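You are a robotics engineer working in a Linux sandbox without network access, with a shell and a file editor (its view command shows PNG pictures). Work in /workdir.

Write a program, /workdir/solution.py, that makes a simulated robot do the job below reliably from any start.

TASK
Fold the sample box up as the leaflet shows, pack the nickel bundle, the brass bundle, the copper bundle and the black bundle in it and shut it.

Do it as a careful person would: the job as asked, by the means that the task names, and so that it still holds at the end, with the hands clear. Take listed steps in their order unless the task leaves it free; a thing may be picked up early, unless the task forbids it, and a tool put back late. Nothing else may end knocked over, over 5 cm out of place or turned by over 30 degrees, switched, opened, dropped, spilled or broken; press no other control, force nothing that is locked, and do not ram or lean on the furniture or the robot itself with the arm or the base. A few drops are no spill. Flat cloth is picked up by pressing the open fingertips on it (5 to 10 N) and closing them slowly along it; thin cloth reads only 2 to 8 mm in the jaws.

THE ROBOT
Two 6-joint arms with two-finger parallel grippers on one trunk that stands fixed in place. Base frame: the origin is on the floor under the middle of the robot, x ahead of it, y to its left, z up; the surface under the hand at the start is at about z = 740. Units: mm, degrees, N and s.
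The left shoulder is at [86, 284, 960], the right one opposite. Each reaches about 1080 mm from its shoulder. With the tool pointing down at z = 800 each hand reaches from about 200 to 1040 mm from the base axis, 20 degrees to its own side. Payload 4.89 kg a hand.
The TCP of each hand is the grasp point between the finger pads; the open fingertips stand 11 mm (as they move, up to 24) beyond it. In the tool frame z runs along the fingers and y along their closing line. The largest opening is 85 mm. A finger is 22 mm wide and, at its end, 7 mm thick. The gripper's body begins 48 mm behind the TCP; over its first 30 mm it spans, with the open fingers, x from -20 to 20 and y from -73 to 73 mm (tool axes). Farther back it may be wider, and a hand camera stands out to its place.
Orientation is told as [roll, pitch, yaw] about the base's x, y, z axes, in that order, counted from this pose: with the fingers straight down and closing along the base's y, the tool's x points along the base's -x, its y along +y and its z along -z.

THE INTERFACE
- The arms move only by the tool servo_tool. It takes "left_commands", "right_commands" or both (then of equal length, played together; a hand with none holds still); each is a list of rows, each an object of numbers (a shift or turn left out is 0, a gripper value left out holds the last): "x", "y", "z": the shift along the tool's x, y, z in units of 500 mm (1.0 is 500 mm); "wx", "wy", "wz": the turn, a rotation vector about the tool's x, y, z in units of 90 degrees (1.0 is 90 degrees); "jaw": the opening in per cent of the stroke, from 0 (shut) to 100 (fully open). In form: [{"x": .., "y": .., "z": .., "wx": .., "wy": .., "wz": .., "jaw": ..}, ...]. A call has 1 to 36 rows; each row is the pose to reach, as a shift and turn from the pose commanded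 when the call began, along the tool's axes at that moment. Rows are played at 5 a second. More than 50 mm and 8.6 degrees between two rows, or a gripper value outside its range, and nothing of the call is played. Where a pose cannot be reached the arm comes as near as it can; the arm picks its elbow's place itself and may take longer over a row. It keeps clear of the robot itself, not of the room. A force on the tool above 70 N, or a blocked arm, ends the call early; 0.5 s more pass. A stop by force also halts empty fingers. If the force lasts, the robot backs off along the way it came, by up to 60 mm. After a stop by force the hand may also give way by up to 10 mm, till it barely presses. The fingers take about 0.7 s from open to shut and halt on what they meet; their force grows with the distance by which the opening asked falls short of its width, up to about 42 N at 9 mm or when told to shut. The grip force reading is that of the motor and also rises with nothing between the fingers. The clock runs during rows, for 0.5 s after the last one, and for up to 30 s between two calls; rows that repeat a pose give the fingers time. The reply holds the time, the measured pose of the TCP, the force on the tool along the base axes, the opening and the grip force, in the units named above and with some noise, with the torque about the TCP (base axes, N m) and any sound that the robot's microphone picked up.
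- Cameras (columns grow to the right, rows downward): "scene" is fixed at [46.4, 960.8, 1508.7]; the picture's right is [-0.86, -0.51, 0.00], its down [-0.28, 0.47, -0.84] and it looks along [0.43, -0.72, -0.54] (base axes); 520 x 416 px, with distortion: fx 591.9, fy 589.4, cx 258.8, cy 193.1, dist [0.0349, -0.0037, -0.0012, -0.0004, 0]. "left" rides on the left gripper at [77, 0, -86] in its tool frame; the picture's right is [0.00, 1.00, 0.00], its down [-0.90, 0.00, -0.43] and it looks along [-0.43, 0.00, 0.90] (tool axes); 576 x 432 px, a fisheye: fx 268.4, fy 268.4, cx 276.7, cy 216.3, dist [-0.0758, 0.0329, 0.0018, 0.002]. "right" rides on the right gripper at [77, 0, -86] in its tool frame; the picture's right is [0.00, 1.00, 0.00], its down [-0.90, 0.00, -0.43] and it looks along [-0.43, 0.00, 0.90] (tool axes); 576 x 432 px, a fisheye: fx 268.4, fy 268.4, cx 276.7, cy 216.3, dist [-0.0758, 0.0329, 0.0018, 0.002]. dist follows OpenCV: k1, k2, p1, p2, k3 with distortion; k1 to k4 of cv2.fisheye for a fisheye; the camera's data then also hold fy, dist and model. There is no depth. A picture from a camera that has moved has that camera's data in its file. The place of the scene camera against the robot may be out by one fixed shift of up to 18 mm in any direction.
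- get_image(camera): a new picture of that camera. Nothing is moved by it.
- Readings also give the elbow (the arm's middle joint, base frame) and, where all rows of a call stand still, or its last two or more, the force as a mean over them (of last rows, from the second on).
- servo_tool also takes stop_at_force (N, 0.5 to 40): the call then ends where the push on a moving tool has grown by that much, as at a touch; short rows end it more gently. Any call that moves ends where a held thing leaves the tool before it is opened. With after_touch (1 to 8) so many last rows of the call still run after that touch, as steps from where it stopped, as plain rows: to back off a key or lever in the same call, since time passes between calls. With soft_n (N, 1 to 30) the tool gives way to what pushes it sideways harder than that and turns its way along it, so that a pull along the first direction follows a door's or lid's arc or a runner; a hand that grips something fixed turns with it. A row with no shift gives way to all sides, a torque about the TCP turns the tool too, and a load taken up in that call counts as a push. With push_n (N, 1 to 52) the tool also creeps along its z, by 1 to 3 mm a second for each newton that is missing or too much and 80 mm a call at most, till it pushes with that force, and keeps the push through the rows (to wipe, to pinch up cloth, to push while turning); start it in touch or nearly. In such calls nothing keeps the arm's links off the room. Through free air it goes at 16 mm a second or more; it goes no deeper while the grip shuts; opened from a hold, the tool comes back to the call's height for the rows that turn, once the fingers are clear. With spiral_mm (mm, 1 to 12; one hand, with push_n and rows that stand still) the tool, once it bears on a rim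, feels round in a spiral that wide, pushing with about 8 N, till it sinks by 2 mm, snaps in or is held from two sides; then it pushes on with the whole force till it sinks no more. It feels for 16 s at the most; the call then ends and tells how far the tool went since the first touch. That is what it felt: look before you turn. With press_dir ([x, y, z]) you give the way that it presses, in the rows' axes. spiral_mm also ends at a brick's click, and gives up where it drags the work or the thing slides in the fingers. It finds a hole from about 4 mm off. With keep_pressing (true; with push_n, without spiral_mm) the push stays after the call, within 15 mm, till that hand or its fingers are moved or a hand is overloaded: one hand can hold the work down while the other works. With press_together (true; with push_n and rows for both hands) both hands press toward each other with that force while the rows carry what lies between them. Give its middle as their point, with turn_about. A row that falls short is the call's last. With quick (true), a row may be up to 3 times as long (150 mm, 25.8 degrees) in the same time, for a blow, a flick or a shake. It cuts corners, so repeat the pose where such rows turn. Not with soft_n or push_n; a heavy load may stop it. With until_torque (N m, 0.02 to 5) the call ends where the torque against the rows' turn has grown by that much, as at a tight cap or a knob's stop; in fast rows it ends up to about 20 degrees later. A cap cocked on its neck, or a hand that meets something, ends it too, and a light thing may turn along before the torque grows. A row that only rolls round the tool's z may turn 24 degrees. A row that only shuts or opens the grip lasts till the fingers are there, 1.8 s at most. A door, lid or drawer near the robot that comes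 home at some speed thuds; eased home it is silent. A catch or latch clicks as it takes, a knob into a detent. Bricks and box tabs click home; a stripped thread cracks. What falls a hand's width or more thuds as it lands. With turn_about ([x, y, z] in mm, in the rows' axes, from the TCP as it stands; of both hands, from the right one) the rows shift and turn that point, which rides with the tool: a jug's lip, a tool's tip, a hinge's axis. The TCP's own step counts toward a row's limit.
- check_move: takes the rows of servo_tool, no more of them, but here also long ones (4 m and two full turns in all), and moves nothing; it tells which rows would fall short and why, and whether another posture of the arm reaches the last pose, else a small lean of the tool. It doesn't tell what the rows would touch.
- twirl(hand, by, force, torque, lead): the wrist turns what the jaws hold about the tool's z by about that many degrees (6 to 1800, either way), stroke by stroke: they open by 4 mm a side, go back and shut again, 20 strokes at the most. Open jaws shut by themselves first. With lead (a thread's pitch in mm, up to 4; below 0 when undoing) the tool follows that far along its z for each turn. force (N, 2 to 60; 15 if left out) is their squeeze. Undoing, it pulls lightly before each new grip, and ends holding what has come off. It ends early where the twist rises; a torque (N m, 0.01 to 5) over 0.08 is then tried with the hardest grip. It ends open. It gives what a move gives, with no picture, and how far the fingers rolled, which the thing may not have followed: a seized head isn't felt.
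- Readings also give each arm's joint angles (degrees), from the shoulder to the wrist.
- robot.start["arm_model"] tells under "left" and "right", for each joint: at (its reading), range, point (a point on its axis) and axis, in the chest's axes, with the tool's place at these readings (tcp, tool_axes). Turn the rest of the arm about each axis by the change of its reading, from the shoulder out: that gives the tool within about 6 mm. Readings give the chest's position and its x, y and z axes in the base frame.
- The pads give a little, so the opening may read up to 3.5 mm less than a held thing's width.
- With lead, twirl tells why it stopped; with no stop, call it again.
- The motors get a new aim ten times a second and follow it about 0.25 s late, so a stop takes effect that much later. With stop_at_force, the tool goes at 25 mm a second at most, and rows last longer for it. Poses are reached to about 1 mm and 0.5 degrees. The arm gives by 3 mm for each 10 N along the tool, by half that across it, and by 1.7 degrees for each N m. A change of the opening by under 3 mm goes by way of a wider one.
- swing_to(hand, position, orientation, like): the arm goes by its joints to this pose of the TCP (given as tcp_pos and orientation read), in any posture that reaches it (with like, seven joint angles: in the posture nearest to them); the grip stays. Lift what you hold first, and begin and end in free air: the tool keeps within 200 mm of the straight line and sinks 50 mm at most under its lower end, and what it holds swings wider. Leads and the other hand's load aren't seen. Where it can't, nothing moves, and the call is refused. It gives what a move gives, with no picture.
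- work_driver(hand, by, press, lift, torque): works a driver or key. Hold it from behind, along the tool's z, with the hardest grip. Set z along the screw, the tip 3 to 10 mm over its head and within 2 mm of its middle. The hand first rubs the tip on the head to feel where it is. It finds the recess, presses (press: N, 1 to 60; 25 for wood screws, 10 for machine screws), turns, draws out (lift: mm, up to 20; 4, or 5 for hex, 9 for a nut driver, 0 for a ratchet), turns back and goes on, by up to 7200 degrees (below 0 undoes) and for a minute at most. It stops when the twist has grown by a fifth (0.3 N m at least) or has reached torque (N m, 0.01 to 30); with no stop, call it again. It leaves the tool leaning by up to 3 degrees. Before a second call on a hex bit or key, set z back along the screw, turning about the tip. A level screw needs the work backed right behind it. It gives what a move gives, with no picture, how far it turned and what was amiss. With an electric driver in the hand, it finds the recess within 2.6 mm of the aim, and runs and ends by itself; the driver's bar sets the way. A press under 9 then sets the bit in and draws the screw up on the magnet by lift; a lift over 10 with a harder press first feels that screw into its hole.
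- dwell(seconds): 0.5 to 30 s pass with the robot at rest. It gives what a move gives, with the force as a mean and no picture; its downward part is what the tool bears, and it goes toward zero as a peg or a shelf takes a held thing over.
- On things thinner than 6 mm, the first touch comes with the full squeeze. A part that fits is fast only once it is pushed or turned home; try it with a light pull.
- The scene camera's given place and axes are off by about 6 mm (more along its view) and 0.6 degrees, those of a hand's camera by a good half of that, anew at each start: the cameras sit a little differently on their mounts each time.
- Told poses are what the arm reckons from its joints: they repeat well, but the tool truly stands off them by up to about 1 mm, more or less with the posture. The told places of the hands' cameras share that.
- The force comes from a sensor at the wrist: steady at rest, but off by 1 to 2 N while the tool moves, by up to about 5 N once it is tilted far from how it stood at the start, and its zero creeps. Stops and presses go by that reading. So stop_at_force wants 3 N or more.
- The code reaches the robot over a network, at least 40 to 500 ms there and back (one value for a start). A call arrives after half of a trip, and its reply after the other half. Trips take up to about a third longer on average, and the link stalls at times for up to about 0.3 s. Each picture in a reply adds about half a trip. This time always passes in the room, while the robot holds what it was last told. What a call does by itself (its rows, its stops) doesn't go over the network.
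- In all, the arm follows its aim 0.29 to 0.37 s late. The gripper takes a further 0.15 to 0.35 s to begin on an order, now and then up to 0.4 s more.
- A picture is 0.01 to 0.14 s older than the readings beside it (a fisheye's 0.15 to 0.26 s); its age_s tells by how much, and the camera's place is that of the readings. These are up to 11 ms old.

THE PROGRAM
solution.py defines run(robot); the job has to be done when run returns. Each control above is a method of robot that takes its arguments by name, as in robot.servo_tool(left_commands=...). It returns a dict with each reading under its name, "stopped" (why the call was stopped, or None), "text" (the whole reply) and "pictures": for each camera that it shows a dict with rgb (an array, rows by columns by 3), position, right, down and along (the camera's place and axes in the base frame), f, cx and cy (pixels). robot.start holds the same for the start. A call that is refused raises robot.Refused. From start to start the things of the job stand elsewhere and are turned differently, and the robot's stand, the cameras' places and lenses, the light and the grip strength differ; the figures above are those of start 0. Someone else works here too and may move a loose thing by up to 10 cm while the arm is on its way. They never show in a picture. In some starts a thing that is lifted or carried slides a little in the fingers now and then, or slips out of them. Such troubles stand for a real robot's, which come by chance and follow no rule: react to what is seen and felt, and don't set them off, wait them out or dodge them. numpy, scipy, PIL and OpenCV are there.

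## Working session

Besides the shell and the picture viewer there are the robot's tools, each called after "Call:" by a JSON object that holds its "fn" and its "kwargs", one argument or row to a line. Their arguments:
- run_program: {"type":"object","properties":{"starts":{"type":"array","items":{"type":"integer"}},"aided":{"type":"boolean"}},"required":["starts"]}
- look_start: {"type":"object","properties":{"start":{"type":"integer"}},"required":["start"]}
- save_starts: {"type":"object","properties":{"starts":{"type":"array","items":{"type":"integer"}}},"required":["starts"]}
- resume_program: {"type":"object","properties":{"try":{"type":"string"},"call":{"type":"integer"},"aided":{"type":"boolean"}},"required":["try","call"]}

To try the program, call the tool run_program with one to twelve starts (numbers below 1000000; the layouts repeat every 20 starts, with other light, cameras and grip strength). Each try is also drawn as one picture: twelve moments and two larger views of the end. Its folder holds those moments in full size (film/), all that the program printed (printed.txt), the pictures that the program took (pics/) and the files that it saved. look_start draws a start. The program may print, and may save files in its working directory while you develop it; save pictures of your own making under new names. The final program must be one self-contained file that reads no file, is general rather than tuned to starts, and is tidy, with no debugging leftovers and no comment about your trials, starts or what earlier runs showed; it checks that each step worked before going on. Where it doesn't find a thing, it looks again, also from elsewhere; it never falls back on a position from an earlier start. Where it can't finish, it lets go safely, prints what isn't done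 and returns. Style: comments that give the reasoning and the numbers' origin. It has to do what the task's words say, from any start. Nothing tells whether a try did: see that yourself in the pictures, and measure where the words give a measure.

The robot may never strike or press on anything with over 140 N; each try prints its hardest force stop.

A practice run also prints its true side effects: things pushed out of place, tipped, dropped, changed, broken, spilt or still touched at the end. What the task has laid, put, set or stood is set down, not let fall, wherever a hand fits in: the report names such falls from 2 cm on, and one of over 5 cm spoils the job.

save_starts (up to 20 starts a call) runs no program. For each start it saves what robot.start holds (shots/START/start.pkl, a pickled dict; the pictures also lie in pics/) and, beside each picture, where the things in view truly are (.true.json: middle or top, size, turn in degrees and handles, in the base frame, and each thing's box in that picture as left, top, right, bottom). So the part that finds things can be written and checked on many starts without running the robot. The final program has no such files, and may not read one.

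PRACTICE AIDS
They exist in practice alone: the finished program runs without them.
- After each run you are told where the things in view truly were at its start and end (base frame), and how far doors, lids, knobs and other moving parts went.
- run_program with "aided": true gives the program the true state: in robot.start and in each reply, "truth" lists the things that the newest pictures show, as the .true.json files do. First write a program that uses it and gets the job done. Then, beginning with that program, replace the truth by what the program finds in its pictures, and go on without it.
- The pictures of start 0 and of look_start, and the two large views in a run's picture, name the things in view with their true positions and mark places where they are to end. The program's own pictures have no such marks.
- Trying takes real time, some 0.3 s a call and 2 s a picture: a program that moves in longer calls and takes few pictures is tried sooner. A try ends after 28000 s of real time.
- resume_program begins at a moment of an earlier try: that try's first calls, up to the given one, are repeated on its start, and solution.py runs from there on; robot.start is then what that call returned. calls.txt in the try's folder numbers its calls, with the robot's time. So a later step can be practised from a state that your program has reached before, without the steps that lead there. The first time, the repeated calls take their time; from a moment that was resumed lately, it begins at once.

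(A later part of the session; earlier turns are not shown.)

Call:
{"fn": "run_program", "kwargs": {
  "starts": [403,405,411,415,417,418,400,401,406,409,413,419],
  "aided": true
}}

```text
start 403: the program ran to its end; ended at 699 s after 304 calls; force stops 0; side effects: none; picture: runs/050_start403/film.png
truly, at the start (base frame, mm): sample box middle [343.0, 58.0, 741.0], turned 8.0 degrees; nickel bundle middle [507.0, 214.0, 749.0], turned -140.0 degrees; sample box inside top [343.0, 60.0, 743.0], turned 8.0 degrees; brass bundle middle [538.0, -18.0, 749.0], turned 57.0 degrees; copper bundle middle [554.0, -268.0, 749.0], turned -124.0 degrees; black bundle middle [496.0, -168.0, 749.0], turned -22.0 degrees; box leaflet middle [747.0, 39.0, 873.0], turned -97.0 degrees; green tray middle [660.0, -460.0, 755.0], turned -90.0 degrees; sample box right back ear middle [427.0, 161.0, 741.0], turned to 0.0 degrees (shut 90.0, open 0.0); sample box right lid wing middle [404.0, 248.0, 741.0], turned to 0.0 degrees (shut 90.0, open 0.0); sample box right side middle [440.0, 72.0, 741.0], turned to -0.0 degrees (shut 90.0, open 0.0); sample box right front ear middle [453.0, -20.0, 741.0], turned to -0.0 degrees (shut 90.0, open 0.0); sample box inner wall middle [363.0, -81.0, 741.0], turned to 0.0 degrees (shut 90.0, open 0.0); sample box back wall middle [330.0, 148.0, 741.0], turned to 0.0 degrees (shut 90.0, open 0.0); sample box lid middle [317.0, 232.0, 741.0], turned to 0.0 degrees (shut 90.0, open 0.0)
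truly, at the end (base frame, mm): sample box middle [335.0, -24.0, 741.0], turned -13.0 degrees; sample box inside top [335.0, -23.0, 743.0], turned -13.0 degrees; yellow cloth middle [382.0, -542.0, 756.0], its own corners [[397.0, -382.0, 741.0], [376.0, -466.0, 741.0], [285.0, -656.0, 741.0], [459.0, -548.0, 741.0]], 36% lying open; green tray middle [660.0, -460.0, 755.0], turned -90.0 degrees
truly, parts that move: sample box right back ear turns from 90 (shut) to 0 (open) degrees: 0 at the start, -1.5 to 153.3 on the way, 89.3 at the end; sample box right lid wing turns from 90 (shut) to 0 (open) degrees: 0 at the start, 0 to 163.3 on the way, 94.9 at the end; sample box right side turns from 90 (shut) to 0 (open) degrees: -0 at the start, -0 to 135 on the way, 89.6 at the end; sample box right front ear turns from 90 (shut) to 0 (open) degrees: -0 at the start, -1.5 to 154.1 on the way, 89.6 at the end; sample box inner wall turns from 90 (shut) to 0 (open) degrees: 0 at the start, 0 to 147.2 on the way, 101.2 at the end; sample box back wall turns from 90 (shut) to 0 (open) degrees: 0 at the start, -0.6 to 90.6 on the way, 87.2 at the end; sample box lid turns from 90 (shut) to 0 (open) degrees: 0 at the start, -0.2 to 94.9 on the way, 94.9 at the end; sample box lid flap turns from 90 (shut) to 0 (open) degrees: 0 at the start, 0 to 99.1 on the way, 84.4 at the end

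start 405: the program ran to its end; ended at 773 s after 327 calls; force stops 0; side effects: none; picture: runs/050_start405/film.png
truly, at the start (base frame, mm): sample box middle [342.0, 21.0, 741.0], turned 159.0 degrees; nickel bundle middle [520.0, 228.0, 749.0], turned -73.0 degrees; sample box inside top [342.0, 19.0, 743.0], turned 159.0 degrees; brass bundle middle [549.0, 56.0, 749.0], turned 57.0 degrees; copper bundle middle [545.0, -91.0, 749.0], turned -178.0 degrees; black bundle middle [524.0, -238.0, 749.0], turned -126.0 degrees; green tray middle [660.0, -460.0, 755.0], turned -90.0 degrees; box leaflet middle [761.0, -27.0, 873.0], turned -74.0 degrees; sample box left front ear middle [467.0, 72.0, 741.0], turned to -0.0 degrees (shut 90.0, open 0.0); sample box inner wall middle [393.0, 152.0, 741.0], turned to 0.0 degrees (shut 90.0, open 0.0); sample box wall top middle [384.0, 129.0, 741.0], turned to -0.0 degrees (shut 90.0, open 0.0); sample box front wall middle [375.0, 106.0, 741.0], turned to -0.0 degrees (shut 90.0, open 0.0); sample box left lid wing middle [359.0, -178.0, 741.0], turned to 0.0 degrees (shut 90.0, open 0.0); sample box left back ear middle [401.0, -99.0, 741.0], turned to 0.0 degrees (shut 90.0, open 0.0); sample box left side middle [434.0, -15.0, 741.0], turned to 0.0 degrees (shut 90.0, open 0.0); sample box right front ear middle [285.0, 143.0, 741.0], turned to -0.0 degrees (shut 90.0, open 0.0)
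truly, at the end (base frame, mm): sample box middle [345.0, 21.0, 741.0], turned -168.0 degrees; nickel bundle middle [388.0, 32.0, 752.0], turned -166.0 degrees; sample box inside top [346.0, 20.0, 743.0], turned -168.0 degrees; brass bundle middle [370.0, 29.0, 752.0], turned 13.0 degrees; copper bundle middle [336.0, 20.0, 752.0], turned -166.0 degrees; black bundle middle [302.0, 13.0, 752.0], turned -168.0 degrees; yellow cloth middle [382.0, -542.0, 756.0], its own corners [[397.0, -382.0, 741.0], [376.0, -466.0, 741.0], [285.0, -656.0, 741.0], [459.0, -548.0, 741.0]], 36% lying open; green tray middle [660.0, -460.0, 755.0], turned -90.0 degrees
truly, parts that move: sample box left front ear turns from 90 (shut) to 0 (open) degrees: -0 at the start, -1.6 to 155.3 on the way, 89.5 at the end; sample box inner wall turns from 90 (shut) to 0 (open) degrees: 0 at the start, 0 to 147.6 on the way, 98.2 at the end; sample box wall top turns from 90 (shut) to 0 (open) degrees: -0 at the start, -0 to 84 on the way, 80.9 at the end; sample box front wall turns from 90 (shut) to 0 (open) degrees: -0 at the start, -0.1 to 91 on the way, 89.4 at the end; sample box left lid wing turns from 90 (shut) to 0 (open) degrees: 0 at the start, 0 to 164.1 on the way, 95.2 at the end; sample box left back ear turns from 90 (shut) to 0 (open) degrees: 0 at the start, -1.5 to 152.5 on the way, 89.4 at the end; sample box left side turns from 90 (shut) to 0 (open) degrees: 0 at the start, 0 to 135.1 on the way, 89.6 at the end; sample box right front ear turns from 90 (shut) to 0 (open) degrees: -0 at the start, -2.2 to 157 on the way, 89.5 at the end

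start 411: the program ran to its end; ended at 782 s after 327 calls; force stops 0; side effects: none; picture: runs/050_start411/film.png
truly, at the start (base frame, mm): sample box middle [336.0, 80.0, 741.0], turned -175.0 degrees; nickel bundle middle [538.0, 266.0, 749.0], turned 164.0 degrees; sample box inside top [336.0, 78.0, 743.0], turned -175.0 degrees; brass bundle middle [577.0, 124.0, 749.0], turned 112.0 degrees; copper bundle middle [522.0, -17.0, 749.0], turned -43.0 degrees; black bundle middle [545.0, -126.0, 749.0], turned -115.0 degrees; sample box left lid wing middle [439.0, -91.0, 741.0], turned to 0.0 degrees (shut 90.0, open 0.0); sample box left front ear middle [426.0, 181.0, 741.0], turned to -0.0 degrees (shut 90.0, open 0.0); box leaflet middle [770.0, 1.0, 873.0], turned -79.0 degrees; sample box left back ear middle [441.0, -2.0, 741.0], turned to 0.0 degrees (shut 90.0, open 0.0); sample box inner wall middle [324.0, 220.0, 741.0], turned to 0.0 degrees (shut 90.0, open 0.0); sample box lid flap middle [358.0, -176.0, 741.0], turned to 0.0 degrees (shut 90.0, open 0.0); sample box lid middle [351.0, -96.0, 741.0], turned to -0.0 degrees (shut 90.0, open 0.0); sample box wall top middle [326.0, 195.0, 741.0], turned to -0.0 degrees (shut 90.0, open 0.0); sample box front wall middle [328.0, 170.0, 741.0], turned to -0.0 degrees (shut 90.0, open 0.0); sample box back wall middle [344.0, -11.0, 741.0], turned to -0.0 degrees (shut 90.0, open 0.0)
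truly, at the end (base frame, mm): sample box middle [353.0, 67.0, 741.0], turned 178.0 degrees; nickel bundle middle [402.0, 68.0, 752.0], turned 180.0 degrees; sample box inside top [353.0, 65.0, 743.0], turned 178.0 degrees; brass bundle middle [374.0, 66.0, 752.0], turned 1.0 degrees; copper bundle middle [341.0, 68.0, 752.0], turned 178.0 degrees; black bundle middle [308.0, 68.0, 752.0], turned 178.0 degrees; yellow cloth middle [382.0, -492.0, 756.0], its own corners [[397.0, -332.0, 741.0], [376.0, -416.0, 741.0], [285.0, -606.0, 741.0], [459.0, -498.0, 741.0]], 36% lying open; green tray middle [660.0, -410.0, 755.0], turned -90.0 degrees
truly, parts that move: sample box left lid wing turns from 90 (shut) to 0 (open) degrees: 0 at the start, 0 to 166.4 on the way, 95.4 at the end; sample box left front ear turns from 90 (shut) to 0 (open) degrees: -0 at the start, -2.1 to 155.1 on the way, 89.6 at the end; sample box left back ear turns from 90 (shut) to 0 (open) degrees: 0 at the start, -2 to 153.5 on the way, 89.3 at the end; sample box inner wall turns from 90 (shut) to 0 (open) degrees: 0 at the start, 0 to 147.5 on the way, 103.1 at the end; sample box lid flap turns from 90 (shut) to 0 (open) degrees: 0 at the start, 0 to 96.6 on the way, 82.8 at the end; sample box lid turns from 90 (shut) to 0 (open) degrees: -0 at the start, -0.2 to 94.9 on the way, 94.9 at the end; sample box wall top turns from 90 (shut) to 0 (open) degrees: -0 at the start, -0 to 80.8 on the way, 77.3 at the end; sample box front wall turns from 90 (shut) to 0 (open) degrees: -0 at the start, -0.2 to 90.9 on the way, 89.6 at the end

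start 415: the program ran to its end; ended at 750 s after 308 calls; force stops 0; side effects: none; picture: runs/050_start415/film.png
truly, at the start (base frame, mm): sample box middle [365.0, -40.0, 741.0], turned 157.0 degrees; nickel bundle middle [596.0, 188.0, 749.0], turned -13.0 degrees; sample box inside top [364.0, -42.0, 743.0], turned 157.0 degrees; brass bundle middle [565.0, 80.0, 749.0], turned 87.0 degrees; copper bundle middle [619.0, 1.0, 749.0], turned -18.0 degrees; black bundle middle [540.0, -181.0, 749.0], turned 23.0 degrees; box leaflet middle [780.0, -44.0, 873.0], turned -85.0 degrees; green tray middle [660.0, -460.0, 755.0], turned -90.0 degrees; sample box left back ear middle [420.0, -161.0, 741.0], turned to 0.0 degrees (shut 90.0, open 0.0); sample box left side middle [455.0, -79.0, 741.0], turned to 0.0 degrees (shut 90.0, open 0.0); sample box left lid wing middle [376.0, -239.0, 741.0], turned to 0.0 degrees (shut 90.0, open 0.0); sample box inner wall middle [420.0, 89.0, 741.0], turned to 0.0 degrees (shut 90.0, open 0.0); sample box left front ear middle [492.0, 7.0, 741.0], turned to -0.0 degrees (shut 90.0, open 0.0); sample box wall top middle [411.0, 66.0, 741.0], turned to 0.0 degrees (shut 90.0, open 0.0); sample box front wall middle [401.0, 43.0, 741.0], turned to -0.0 degrees (shut 90.0, open 0.0); sample box back wall middle [329.0, -123.0, 741.0], turned to -0.0 degrees (shut 90.0, open 0.0)
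truly, at the end (base frame, mm): sample box middle [383.0, 27.0, 741.0], turned 174.0 degrees; nickel bundle middle [430.0, 22.0, 752.0], turned -6.0 degrees; sample box inside top [382.0, 25.0, 743.0], turned 174.0 degrees; brass bundle middle [409.0, 26.0, 752.0], turned -4.0 degrees; copper bundle middle [372.0, 30.0, 752.0], turned -4.0 degrees; black bundle middle [339.0, 31.0, 752.0], turned -6.0 degrees; yellow cloth middle [382.0, -542.0, 756.0], its own corners [[397.0, -382.0, 741.0], [376.0, -466.0, 741.0], [285.0, -656.0, 741.0], [459.0, -548.0, 741.0]], 36% lying open; green tray middle [660.0, -460.0, 755.0], turned -90.0 degrees
truly, parts that move: sample box left back ear turns from 90 (shut) to 0 (open) degrees: 0 at the start, -0.6 to 154 on the way, 89.5 at the end; sample box left side turns from 90 (shut) to 0 (open) degrees: 0 at the start, 0 to 134.5 on the way, 89.6 at the end; sample box left lid wing turns from 90 (shut) to 0 (open) degrees: 0 at the start, 0 to 163.2 on the way, 94.9 at the end; sample box inner wall turns from 90 (shut) to 0 (open) degrees: 0 at the start, 0 to 147.7 on the way, 100.9 at the end; sample box left front ear turns from 90 (shut) to 0 (open) degrees: -0 at the start, -0.6 to 153.2 on the way, 89.6 at the end; sample box wall top turns from 90 (shut) to 0 (open) degrees: 0 at the start, 0 to 81.5 on the way, 78.1 at the end; sample box front wall turns from 90 (shut) to 0 (open) degrees: -0 at the start, -0.1 to 90.7 on the way, 89.5 at the end; sample box back wall turns from 90 (shut) to 0 (open) degrees: -0 at the start, -0.9 to 90.6 on the way, 87.2 at the end

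start 417: the program ran to its end; ended at 760 s after 323 calls; force stops 0; side effects: none; picture: runs/050_start417/film.png
truly, at the start (base frame, mm): sample box middle [323.0, -87.0, 741.0], turned -174.0 degrees; nickel bundle middle [605.0, -73.0, 749.0], turned 166.0 degrees; sample box inside top [324.0, -89.0, 743.0], turned -174.0 degrees; brass bundle middle [496.0, 109.0, 749.0], turned 78.0 degrees; copper bundle middle [621.0, 100.0, 749.0], turned -34.0 degrees; black bundle middle [580.0, -174.0, 749.0], turned 116.0 degrees; sample box left lid wing middle [430.0, -256.0, 741.0], turned to 0.0 degrees (shut 90.0, open 0.0); sample box lid flap middle [351.0, -343.0, 741.0], turned to 0.0 degrees (shut 90.0, open 0.0); box leaflet middle [778.0, -94.0, 873.0], turned -90.0 degrees; sample box left back ear middle [430.0, -167.0, 741.0], turned to 0.0 degrees (shut 90.0, open 0.0); sample box lid middle [342.0, -263.0, 741.0], turned to 0.0 degrees (shut 90.0, open 0.0); sample box left front ear middle [411.0, 15.0, 741.0], turned to -0.0 degrees (shut 90.0, open 0.0); sample box back wall middle [333.0, -178.0, 741.0], turned to 0.0 degrees (shut 90.0, open 0.0); green tray middle [660.0, -510.0, 755.0], turned -90.0 degrees; sample box left side middle [421.0, -77.0, 741.0], turned to 0.0 degrees (shut 90.0, open 0.0); sample box right lid wing middle [255.0, -275.0, 741.0], turned to 0.0 degrees (shut 90.0, open 0.0)
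truly, at the end (base frame, mm): sample box middle [326.0, -48.0, 741.0], turned -142.0 degrees; nickel bundle middle [361.0, -19.0, 752.0], turned -139.0 degrees; sample box inside top [327.0, -49.0, 743.0], turned -142.0 degrees; brass bundle middle [343.0, -32.0, 752.0], turned 37.0 degrees; copper bundle middle [319.0, -49.0, 752.0], turned -141.0 degrees; black bundle middle [290.0, -73.0, 752.0], turned 38.0 degrees; yellow cloth middle [382.0, -592.0, 756.0], its own corners [[397.0, -432.0, 741.0], [376.0, -516.0, 741.0], [285.0, -706.0, 741.0], [459.0, -598.0, 741.0]], 36% lying open; green tray middle [660.0, -510.0, 755.0], turned -90.0 degrees
truly, parts that move: sample box left lid wing turns from 90 (shut) to 0 (open) degrees: 0 at the start, 0 to 165.2 on the way, 95 at the end; sample box lid flap turns from 90 (shut) to 0 (open) degrees: 0 at the start, 0 to 98.8 on the way, 84.5 at the end; sample box left back ear turns from 90 (shut) to 0 (open) degrees: 0 at the start, -0.9 to 153.3 on the way, 89.4 at the end; sample box lid turns from 90 (shut) to 0 (open) degrees: 0 at the start, -0.2 to 94.9 on the way, 94.9 at the end; sample box left front ear turns from 90 (shut) to 0 (open) degrees: -0 at the start, -1 to 153.3 on the way, 89.6 at the end; sample box back wall turns from 90 (shut) to 0 (open) degrees: 0 at the start, -0.9 to 90.6 on the way, 87.2 at the end; sample box left side turns from 90 (shut) to 0 (open) degrees: 0 at the start, 0 to 134.7 on the way, 89.5 at the end; sample box right lid wing turns from 90 (shut) to 0 (open) degrees: 0 at the start, 0 to 165.5 on the way, 96.5 at the end

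start 418: the program ran to its end; ended at 851 s after 328 calls; force stops 0; side effects: none; picture: runs/050_start418/film.png
truly, at the start (base frame, mm): sample box middle [331.0, -7.0, 741.0], turned 174.0 degrees; nickel bundle middle [535.0, 246.0, 749.0], turned 132.0 degrees; sample box inside top [331.0, -9.0, 743.0], turned 174.0 degrees; brass bundle middle [555.0, 40.0, 749.0], turned -69.0 degrees; copper bundle middle [578.0, -176.0, 749.0], turned 23.0 degrees; black bundle middle [469.0, -243.0, 749.0], turned 158.0 degrees; green tray middle [660.0, -410.0, 755.0], turned -90.0 degrees; sample box left front ear middle [438.0, 75.0, 741.0], turned to -0.0 degrees (shut 90.0, open 0.0); box leaflet middle [775.0, 13.0, 873.0], turned -81.0 degrees; sample box inner wall middle [345.0, 132.0, 741.0], turned to 0.0 degrees (shut 90.0, open 0.0); sample box wall top middle [343.0, 108.0, 741.0], turned to 0.0 degrees (shut 90.0, open 0.0); sample box front wall middle [340.0, 83.0, 741.0], turned to -0.0 degrees (shut 90.0, open 0.0); sample box left side middle [429.0, -17.0, 741.0], turned to 0.0 degrees (shut 90.0, open 0.0); sample box left lid wing middle [401.0, -194.0, 741.0], turned to 0.0 degrees (shut 90.0, open 0.0); sample box left back ear middle [419.0, -107.0, 741.0], turned to 0.0 degrees (shut 90.0, open 0.0); sample box right front ear middle [243.0, 95.0, 741.0], turned to -0.0 degrees (shut 90.0, open 0.0)
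truly, at the end (base frame, mm): sample box middle [347.0, 36.0, 741.0], turned -172.0 degrees; nickel bundle middle [391.0, 44.0, 752.0], turned 10.0 degrees; sample box inside top [347.0, 35.0, 743.0], turned -172.0 degrees; brass bundle middle [374.0, 38.0, 752.0], turned -170.0 degrees; copper bundle middle [340.0, 36.0, 752.0], turned 10.0 degrees; black bundle middle [303.0, 34.0, 752.0], turned 8.0 degrees; yellow cloth middle [382.0, -492.0, 756.0], its own corners [[398.0, -332.0, 741.0], [376.0, -416.0, 741.0], [285.0, -606.0, 741.0], [460.0, -498.0, 741.0]], 36% lying open; green tray middle [660.0, -410.0, 755.0], turned -90.0 degrees
truly, parts that move: sample box left front ear turns from 90 (shut) to 0 (open) degrees: -0 at the start, -3.6 to 154.4 on the way, 89.6 at the end; sample box inner wall turns from 90 (shut) to 0 (open) degrees: 0 at the start, 0 to 145.4 on the way, 100.8 at the end; sample box wall top turns from 90 (shut) to 0 (open) degrees: 0 at the start, 0 to 80.8 on the way, 78.1 at the end; sample box front wall turns from 90 (shut) to 0 (open) degrees: -0 at the start, -0.1 to 90.8 on the way, 89.5 at the end; sample box left side turns from 90 (shut) to 0 (open) degrees: 0 at the start, 0 to 136.1 on the way, 89.6 at the end; sample box left lid wing turns from 90 (shut) to 0 (open) degrees: 0 at the start, 0 to 166.2 on the way, 95.7 at the end; sample box left back ear turns from 90 (shut) to 0 (open) degrees: 0 at the start, -3.5 to 154.4 on the way, 89.4 at the end; sample box right front ear turns from 90 (shut) to 0 (open) degrees: -0 at the start, -0.6 to 154.4 on the way, 89.6 at the end

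start 400: the program ran to its end; ended at 868 s after 321 calls; force stops 0; side effects: none; picture: runs/050_start400/film.png
truly, at the start (base frame, mm): sample box middle [458.0, -19.0, 741.0], turned -35.0 degrees; nickel bundle middle [695.0, 134.0, 749.0], turned 13.0 degrees; sample box inside top [459.0, -18.0, 743.0], turned -35.0 degrees; brass bundle middle [644.0, 275.0, 749.0], turned -3.0 degrees; copper bundle middle [718.0, -100.0, 749.0], turned 3.0 degrees; black bundle middle [636.0, -118.0, 749.0], turned -45.0 degrees; sample box right front ear middle [484.0, -151.0, 741.0], turned to -0.0 degrees (shut 90.0, open 0.0); sample box right side middle [538.0, -76.0, 741.0], turned to 0.0 degrees (shut 90.0, open 0.0); sample box lid flap middle [607.0, 191.0, 741.0], turned to 0.0 degrees (shut 90.0, open 0.0); sample box left lid wing middle [490.0, 178.0, 741.0], turned to 0.0 degrees (shut 90.0, open 0.0); sample box front wall middle [406.0, -93.0, 741.0], turned to -0.0 degrees (shut 90.0, open 0.0); sample box wall top middle [391.0, -113.0, 741.0], turned to -0.0 degrees (shut 90.0, open 0.0); sample box right back ear middle [590.0, -2.0, 741.0], turned to 0.0 degrees (shut 90.0, open 0.0); sample box inner wall middle [377.0, -133.0, 741.0], turned to 0.0 degrees (shut 90.0, open 0.0); sample box lid middle [560.0, 125.0, 741.0], turned to 0.0 degrees (shut 90.0, open 0.0); sample box back wall middle [511.0, 55.0, 741.0], turned to -0.0 degrees (shut 90.0, open 0.0)
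truly, at the end (base frame, mm): sample box inside top [466.0, -16.0, 743.0], turned -21.0 degrees; yellow cloth middle [482.0, -542.0, 756.0], its own corners [[497.0, -382.0, 741.0], [476.0, -466.0, 741.0], [385.0, -656.0, 741.0], [559.0, -548.0, 741.0]], 36% lying open
truly, parts that move: sample box right front ear turns from 90 (shut) to 0 (open) degrees: -0 at the start, -0.3 to 153.1 on the way, 89.6 at the end; sample box right side turns from 90 (shut) to 0 (open) degrees: 0 at the start, 0 to 134.3 on the way, 89.7 at the end; sample box lid flap turns from 90 (shut) to 0 (open) degrees: 0 at the start, 0 to 104.6 on the way, 83.9 at the end; sample box left lid wing turns from 90 (shut) to 0 (open) degrees: 0 at the start, 0 to 164.1 on the way, 96.1 at the end; sample box front wall turns from 90 (shut) to 0 (open) degrees: -0 at the start, -0.1 to 91.2 on the way, 89.5 at the end; sample box wall top turns from 90 (shut) to 0 (open) degrees: -0 at the start, -0 to 80 on the way, 76.9 at the end; sample box right back ear turns from 90 (shut) to 0 (open) degrees: 0 at the start, -0.3 to 155.5 on the way, 89.7 at the end; sample box inner wall turns from 90 (shut) to 0 (open) degrees: 0 at the start, 0 to 146.3 on the way, 101.9 at the end

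start 401: the program ran to its end; ended at 770 s after 326 calls; force stops 0; side effects: none; picture: runs/050_start401/film.png
truly, at the start (base frame, mm): sample box middle [464.0, -105.0, 741.0], turned -21.0 degrees; nickel bundle middle [689.0, 156.0, 749.0], turned 87.0 degrees; sample box inside top [464.0, -103.0, 743.0], turned -21.0 degrees; brass bundle middle [673.0, 67.0, 749.0], turned 37.0 degrees; copper bundle middle [654.0, -178.0, 749.0], turned 77.0 degrees; black bundle middle [631.0, -285.0, 749.0], turned -102.0 degrees; sample box lid flap middle [555.0, 136.0, 741.0], turned to 0.0 degrees (shut 90.0, open 0.0); sample box right lid wing middle [609.0, 31.0, 741.0], turned to 0.0 degrees (shut 90.0, open 0.0); sample box lid middle [526.0, 60.0, 741.0], turned to 0.0 degrees (shut 90.0, open 0.0); sample box left lid wing middle [445.0, 94.0, 741.0], turned to 0.0 degrees (shut 90.0, open 0.0); sample box back wall middle [496.0, -20.0, 741.0], turned to -0.0 degrees (shut 90.0, open 0.0); sample box right back ear middle [587.0, -55.0, 741.0], turned to 0.0 degrees (shut 90.0, open 0.0); green tray middle [760.0, -510.0, 755.0], turned -90.0 degrees; sample box left back ear middle [404.0, 14.0, 741.0], turned to 0.0 degrees (shut 90.0, open 0.0); box leaflet middle [853.0, -73.0, 873.0], turned -88.0 degrees; yellow cloth middle [482.0, -592.0, 756.0], its own corners [[497.0, -432.0, 741.0], [476.0, -516.0, 741.0], [385.0, -706.0, 741.0], [559.0, -598.0, 741.0]], 36% lying open
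truly, at the end (base frame, mm): sample box middle [470.0, -108.0, 741.0], turned -7.0 degrees; sample box inside top [470.0, -106.0, 743.0], turned -7.0 degrees; yellow cloth middle [482.0, -592.0, 756.0], its own corners [[497.0, -432.0, 741.0], [476.0, -516.0, 741.0], [385.0, -706.0, 741.0], [559.0, -598.0, 741.0]], 36% lying open; sample box wall top middle [461.0, -173.0, 785.0], turned to 76.7 degrees (shut 90.0, open 0.0); sample box front wall middle [461.0, -177.0, 763.0], turned to 89.5 degrees (shut 90.0, open 0.0); sample box inner wall middle [462.0, -170.0, 765.0], turned to 102.1 degrees (shut 90.0, open 0.0)
truly, parts that move: sample box lid flap turns from 90 (shut) to 0 (open) degrees: 0 at the start, 0 to 102.4 on the way, 84.7 at the end; sample box right lid wing turns from 90 (shut) to 0 (open) degrees: 0 at the start, 0 to 162.2 on the way, 94.6 at the end; sample box lid turns from 90 (shut) to 0 (open) degrees: 0 at the start, -0.2 to 94.8 on the way, 94.8 at the end; sample box left lid wing turns from 90 (shut) to 0 (open) degrees: 0 at the start, 0 to 164.1 on the way, 95.9 at the end; sample box back wall turns from 90 (shut) to 0 (open) degrees: -0 at the start, -0.8 to 90.6 on the way, 87.2 at the end; sample box right back ear turns from 90 (shut) to 0 (open) degrees: 0 at the start, -0.8 to 153.7 on the way, 89.5 at the end; sample box left back ear turns from 90 (shut) to 0 (open) degrees: 0 at the start, -1.1 to 154.4 on the way, 89.3 at the end; sample box front wall turns from 90 (shut) to 0 (open) degrees: -0 at the start, -0.1 to 90.7 on the way, 89.5 at the end

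start 406: the program ran to its end; ended at 983 s after 407 calls; force stops 0; side effects: none; picture: runs/050_start406/film.png
truly, at the start (base frame, mm): sample box middle [383.0, -55.0, 741.0], turned 179.0 degrees; nickel bundle middle [600.0, 192.0, 749.0], turned 63.0 degrees; sample box inside top [383.0, -56.0, 743.0], turned 179.0 degrees; brass bundle middle [575.0, 21.0, 749.0], turned 100.0 degrees; copper bundle middle [580.0, -63.0, 749.0], turned 95.0 degrees; black bundle middle [545.0, -246.0, 749.0], turned -124.0 degrees; sample box left front ear middle [483.0, 37.0, 741.0], turned to -0.0 degrees (shut 90.0, open 0.0); sample box inner wall middle [385.0, 86.0, 741.0], turned to 0.0 degrees (shut 90.0, open 0.0); sample box wall top middle [385.0, 61.0, 741.0], turned to -0.0 degrees (shut 90.0, open 0.0); sample box left lid wing middle [469.0, -235.0, 741.0], turned to 0.0 degrees (shut 90.0, open 0.0); sample box front wall middle [385.0, 36.0, 741.0], turned to -0.0 degrees (shut 90.0, open 0.0); green tray middle [660.0, -510.0, 755.0], turned -90.0 degrees; box leaflet middle [768.0, -40.0, 873.0], turned -87.0 degrees; sample box left side middle [482.0, -56.0, 741.0], turned to 0.0 degrees (shut 90.0, open 0.0); sample box left back ear middle [480.0, -146.0, 741.0], turned to 0.0 degrees (shut 90.0, open 0.0); sample box lid flap middle [380.0, -312.0, 741.0], turned to 0.0 degrees (shut 90.0, open 0.0)
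truly, at the end (base frame, mm): sample box middle [378.0, 9.0, 741.0], turned -174.0 degrees; nickel bundle middle [426.0, 13.0, 752.0], turned 5.0 degrees; sample box inside top [378.0, 8.0, 743.0], turned -174.0 degrees; brass bundle middle [407.0, 12.0, 752.0], turned 6.0 degrees; copper bundle middle [373.0, 7.0, 752.0], turned 8.0 degrees; black bundle middle [334.0, 2.0, 752.0], turned -174.0 degrees; sample box lid flap middle [383.0, -47.0, 914.0], turned to -20.3 degrees (shut 90.0, open 0.0); sample box left lid wing middle [455.0, -43.0, 834.0], turned to 91.6 degrees (shut 90.0, open 0.0); sample box lid middle [385.0, -66.0, 836.0], turned to 56.1 degrees (shut 90.0, open 0.0); sample box left back ear middle [437.0, -52.0, 763.0], turned to 86.2 degrees (shut 90.0, open 0.0); sample box right lid wing middle [313.0, -57.0, 834.0], turned to 92.8 degrees (shut 90.0, open 0.0); sample box back wall middle [386.0, -73.0, 758.0], turned to 52.1 degrees (shut 90.0, open 0.0); sample box right back ear middle [332.0, -62.0, 763.0], turned to 87.9 degrees (shut 90.0, open 0.0); sample box left side middle [454.0, 17.0, 763.0], turned to 89.1 degrees (shut 90.0, open 0.0); sample box wall top middle [371.0, 75.0, 785.0], turned to 77.7 degrees (shut 90.0, open 0.0); sample box front wall middle [371.0, 78.0, 763.0], turned to 89.5 degrees (shut 90.0, open 0.0)
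truly, parts that move: sample box left front ear turns from 90 (shut) to 0 (open) degrees: -0 at the start, -1.1 to 153.3 on the way, 89.5 at the end; sample box inner wall turns from 90 (shut) to 0 (open) degrees: 0 at the start, 0 to 147.9 on the way, 101.1 at the end; sample box wall top turns from 90 (shut) to 0 (open) degrees: -0 at the start, -0 to 80.8 on the way, 77.7 at the end; sample box left lid wing turns from 90 (shut) to 0 (open) degrees: 0 at the start, 0 to 165 on the way, 91.6 at the end; sample box front wall turns from 90 (shut) to 0 (open) degrees: -0 at the start, -0.2 to 90.7 on the way, 89.5 at the end; sample box left side turns from 90 (shut) to 0 (open) degrees: 0 at the start, 0 to 134.8 on the way, 89.1 at the end; sample box left back ear turns from 90 (shut) to 0 (open) degrees: 0 at the start, -1.1 to 149.2 on the way, 86.2 at the end; sample box lid flap turns from 90 (shut) to 0 (open) degrees: 0 at the start, -65.1 to 101.4 on the way, -20.3 at the end

start 409: the program ran to its end; ended at 727 s after 319 calls; force stops 0; side effects: none; picture: runs/050_start409/film.png
truly, at the start (base frame, mm): sample box middle [453.0, 95.0, 741.0], turned -160.0 degrees; nickel bundle middle [663.0, 274.0, 749.0], turned -50.0 degrees; sample box inside top [454.0, 94.0, 743.0], turned -160.0 degrees; brass bundle middle [707.0, 31.0, 749.0], turned 83.0 degrees; copper bundle middle [667.0, -75.0, 749.0], turned -170.0 degrees; black bundle middle [633.0, -191.0, 749.0], turned -36.0 degrees; sample box lid flap middle [542.0, -146.0, 741.0], turned to 0.0 degrees (shut 90.0, open 0.0); sample box lid middle [514.0, -70.0, 741.0], turned to 0.0 degrees (shut 90.0, open 0.0); sample box right lid wing middle [432.0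, -103.0, 741.0], turned to 0.0 degrees (shut 90.0, open 0.0); sample box left lid wing middle [598.0, -43.0, 741.0], turned to 0.0 degrees (shut 90.0, open 0.0); sample box back wall middle [485.0, 10.0, 741.0], turned to -0.0 degrees (shut 90.0, open 0.0); sample box right back ear middle [393.0, -23.0, 741.0], turned to 0.0 degrees (shut 90.0, open 0.0); sample box left back ear middle [576.0, 44.0, 741.0], turned to 0.0 degrees (shut 90.0, open 0.0); sample box left front ear middle [514.0, 216.0, 741.0], turned to -0.0 degrees (shut 90.0, open 0.0); sample box left side middle [546.0, 129.0, 741.0], turned to 0.0 degrees (shut 90.0, open 0.0); sample box right side middle [361.0, 62.0, 741.0], turned to 0.0 degrees (shut 90.0, open 0.0)
truly, at the end (base frame, mm): sample box middle [461.0, 96.0, 741.0], turned -167.0 degrees; nickel bundle middle [502.0, 104.0, 752.0], turned -164.0 degrees; sample box inside top [462.0, 94.0, 743.0], turned -167.0 degrees; brass bundle middle [480.0, 99.0, 752.0], turned 14.0 degrees; copper bundle middle [452.0, 96.0, 752.0], turned -164.0 degrees; black bundle middle [417.0, 84.0, 752.0], turned -166.0 degrees; yellow cloth middle [482.0, -492.0, 756.0], its own corners [[497.0, -332.0, 741.0], [476.0, -416.0, 741.0], [385.0, -606.0, 741.0], [559.0, -498.0, 741.0]], 36% lying open; sample box wall top middle [446.0, 160.0, 785.0], turned to 77.7 degrees (shut 90.0, open 0.0)
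truly, parts that move: sample box lid flap turns from 90 (shut) to 0 (open) degrees: 0 at the start, 0 to 103.9 on the way, 86.3 at the end; sample box lid turns from 90 (shut) to 0 (open) degrees: 0 at the start, -1.3 to 93.6 on the way, 93.6 at the end; sample box right lid wing turns from 90 (shut) to 0 (open) degrees: 0 at the start, 0 to 166.3 on the way, 97.4 at the end; sample box left lid wing turns from 90 (shut) to 0 (open) degrees: 0 at the start, 0 to 163.8 on the way, 95 at the end; sample box back wall turns from 90 (shut) to 0 (open) degrees: -0 at the start, -0.9 to 90.6 on the way, 88.5 at the end; sample box right back ear turns from 90 (shut) to 0 (open) degrees: 0 at the start, -0.2 to 155.3 on the way, 89.4 at the end; sample box left back ear turns from 90 (shut) to 0 (open) degrees: 0 at the start, -1.5 to 150.4 on the way, 89.4 at the end; sample box left front ear turns from 90 (shut) to 0 (open) degrees: -0 at the start, -1.5 to 153.5 on the way, 89.6 at the end

start 413: the program ran to its end; ended at 740 s after 309 calls; force stops 0; side effects: none; picture: runs/050_start413/film.png
truly, at the start (base frame, mm): sample box middle [446.0, -1.0, 741.0], turned 153.0 degrees; nickel bundle middle [673.0, 295.0, 749.0], turned 77.0 degrees; sample box inside top [445.0, -3.0, 743.0], turned 153.0 degrees; brass bundle middle [676.0, 54.0, 749.0], turned 164.0 degrees; copper bundle middle [646.0, -51.0, 749.0], turned -164.0 degrees; black bundle middle [590.0, -180.0, 749.0], turned -20.0 degrees; box leaflet middle [856.0, -3.0, 873.0], turned -86.0 degrees; sample box inner wall middle [510.0, 124.0, 741.0], turned to 0.0 degrees (shut 90.0, open 0.0); sample box left back ear middle [492.0, -126.0, 741.0], turned to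 0.0 degrees (shut 90.0, open 0.0); green tray middle [760.0, -410.0, 755.0], turned -90.0 degrees; sample box wall top middle [498.0, 102.0, 741.0], turned to 0.0 degrees (shut 90.0, open 0.0); sample box left side middle [533.0, -46.0, 741.0], turned to -0.0 degrees (shut 90.0, open 0.0); sample box front wall middle [487.0, 80.0, 741.0], turned to -0.0 degrees (shut 90.0, open 0.0); sample box left lid wing middle [443.0, -201.0, 741.0], turned to 0.0 degrees (shut 90.0, open 0.0); sample box left front ear middle [575.0, 37.0, 741.0], turned to -0.0 degrees (shut 90.0, open 0.0); sample box right front ear middle [401.0, 126.0, 741.0], turned to -0.0 degrees (shut 90.0, open 0.0)
truly, at the end (base frame, mm): sample box middle [452.0, 2.0, 741.0], turned 166.0 degrees; nickel bundle middle [502.0, -8.0, 752.0], turned -9.0 degrees; sample box inside top [452.0, 0.0, 743.0], turned 166.0 degrees; brass bundle middle [475.0, -3.0, 752.0], turned 165.0 degrees; copper bundle middle [446.0, 5.0, 752.0], turned 168.0 degrees; black bundle middle [408.0, 7.0, 752.0], turned -14.0 degrees; yellow cloth middle [482.0, -492.0, 756.0], its own corners [[497.0, -332.0, 741.0], [476.0, -416.0, 741.0], [385.0, -606.0, 741.0], [559.0, -498.0, 741.0]], 36% lying open
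truly, parts that move: sample box inner wall turns from 90 (shut) to 0 (open) degrees: 0 at the start, 0 to 146.7 on the way, 96.8 at the end; sample box left back ear turns from 90 (shut) to 0 (open) degrees: 0 at the start, -0.1 to 153.8 on the way, 89.4 at the end; sample box wall top turns from 90 (shut) to 0 (open) degrees: 0 at the start, 0 to 85 on the way, 82.2 at the end; sample box left side turns from 90 (shut) to 0 (open) degrees: -0 at the start, -0 to 134.1 on the way, 89.5 at the end; sample box front wall turns from 90 (shut) to 0 (open) degrees: -0 at the start, -0.1 to 91.6 on the way, 89.4 at the end; sample box left lid wing turns from 90 (shut) to 0 (open) degrees: 0 at the start, 0 to 164.8 on the way, 95.2 at the end; sample box left front ear turns from 90 (shut) to 0 (open) degrees: -0 at the start, -0.1 to 155.2 on the way, 89.5 at the end; sample box right front ear turns from 90 (shut) to 0 (open) degrees: -0 at the start, -0.1 to 151.6 on the way, 89.5 at the end

start 419: the program ran to its end; ended at 750 s after 310 calls; force stops 0; side effects: none; picture: runs/050_start419/film.png
truly, at the start (base frame, mm): sample box middle [488.0, 83.0, 741.0], turned -164.0 degrees; nickel bundle middle [688.0, 46.0, 749.0], turned 140.0 degrees; sample box inside top [488.0, 82.0, 743.0], turned -164.0 degrees; brass bundle middle [680.0, -94.0, 749.0], turned -148.0 degrees; copper bundle middle [653.0, 228.0, 749.0], turned 4.0 degrees; black bundle middle [643.0, -199.0, 749.0], turned 112.0 degrees; sample box left front ear middle [557.0, 199.0, 741.0], turned to -0.0 degrees (shut 90.0, open 0.0); sample box left side middle [582.0, 110.0, 741.0], turned to 0.0 degrees (shut 90.0, open 0.0); sample box front wall middle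 [463.0, 171.0, 741.0], turned to -0.0 degrees (shut 90.0, open 0.0); sample box wall top middle [456.0, 195.0, 741.0], turned to -0.0 degrees (shut 90.0, open 0.0); sample box inner wall middle [450.0, 218.0, 741.0], turned to 0.0 degrees (shut 90.0, open 0.0); sample box lid flap middle [557.0, -164.0, 741.0], turned to 0.0 degrees (shut 90.0, open 0.0); sample box left back ear middle [606.0, 23.0, 741.0], turned to 0.0 degrees (shut 90.0, open 0.0); sample box lid middle [535.0, -86.0, 741.0], turned to -0.0 degrees (shut 90.0, open 0.0); sample box right front ear middle [368.0, 146.0, 741.0], turned to -0.0 degrees (shut 90.0, open 0.0); sample box back wall middle [512.0, -4.0, 741.0], turned to -0.0 degrees (shut 90.0, open 0.0)
truly, at the end (base frame, mm): sample box middle [493.0, 82.0, 741.0], turned -176.0 degrees; nickel bundle middle [536.0, 85.0, 752.0], turned 7.0 degrees; sample box inside top [494.0, 80.0, 743.0], turned -176.0 degrees; brass bundle middle [515.0, 83.0, 752.0], turned -176.0 degrees; copper bundle middle [483.0, 82.0, 752.0], turned 7.0 degrees; black bundle middle [450.0, 79.0, 752.0], turned 4.0 degrees; yellow cloth middle [482.0, -542.0, 756.0], its own corners [[497.0, -382.0, 741.0], [476.0, -466.0, 741.0], [385.0, -656.0, 741.0], [559.0, -548.0, 741.0]], 36% lying open
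truly, parts that move: sample box left front ear turns from 90 (shut) to 0 (open) degrees: -0 at the start, -0.2 to 151.6 on the way, 89.6 at the end; sample box left side turns from 90 (shut) to 0 (open) degrees: 0 at the start, 0 to 134.2 on the way, 89.5 at the end; sample box front wall turns from 90 (shut) to 0 (open) degrees: -0 at the start, -0.1 to 90.7 on the way, 89.5 at the end; sample box wall top turns from 90 (shut) to 0 (open) degrees: -0 at the start, -0 to 80.7 on the way, 77.5 at the end; sample box inner wall turns from 90 (shut) to 0 (open) degrees: 0 at the start, 0 to 149 on the way, 101.4 at the end; sample box lid flap turns from 90 (shut) to 0 (open) degrees: 0 at the start, 0 to 104.6 on the way, 84.9 at the end; sample box left back ear turns from 90 (shut) to 0 (open) degrees: 0 at the start, -0.2 to 152.6 on the way, 89.3 at the end; sample box lid turns from 90 (shut) to 0 (open) degrees: -0 at the start, -0.2 to 94.6 on the way, 94.6 at the end
```

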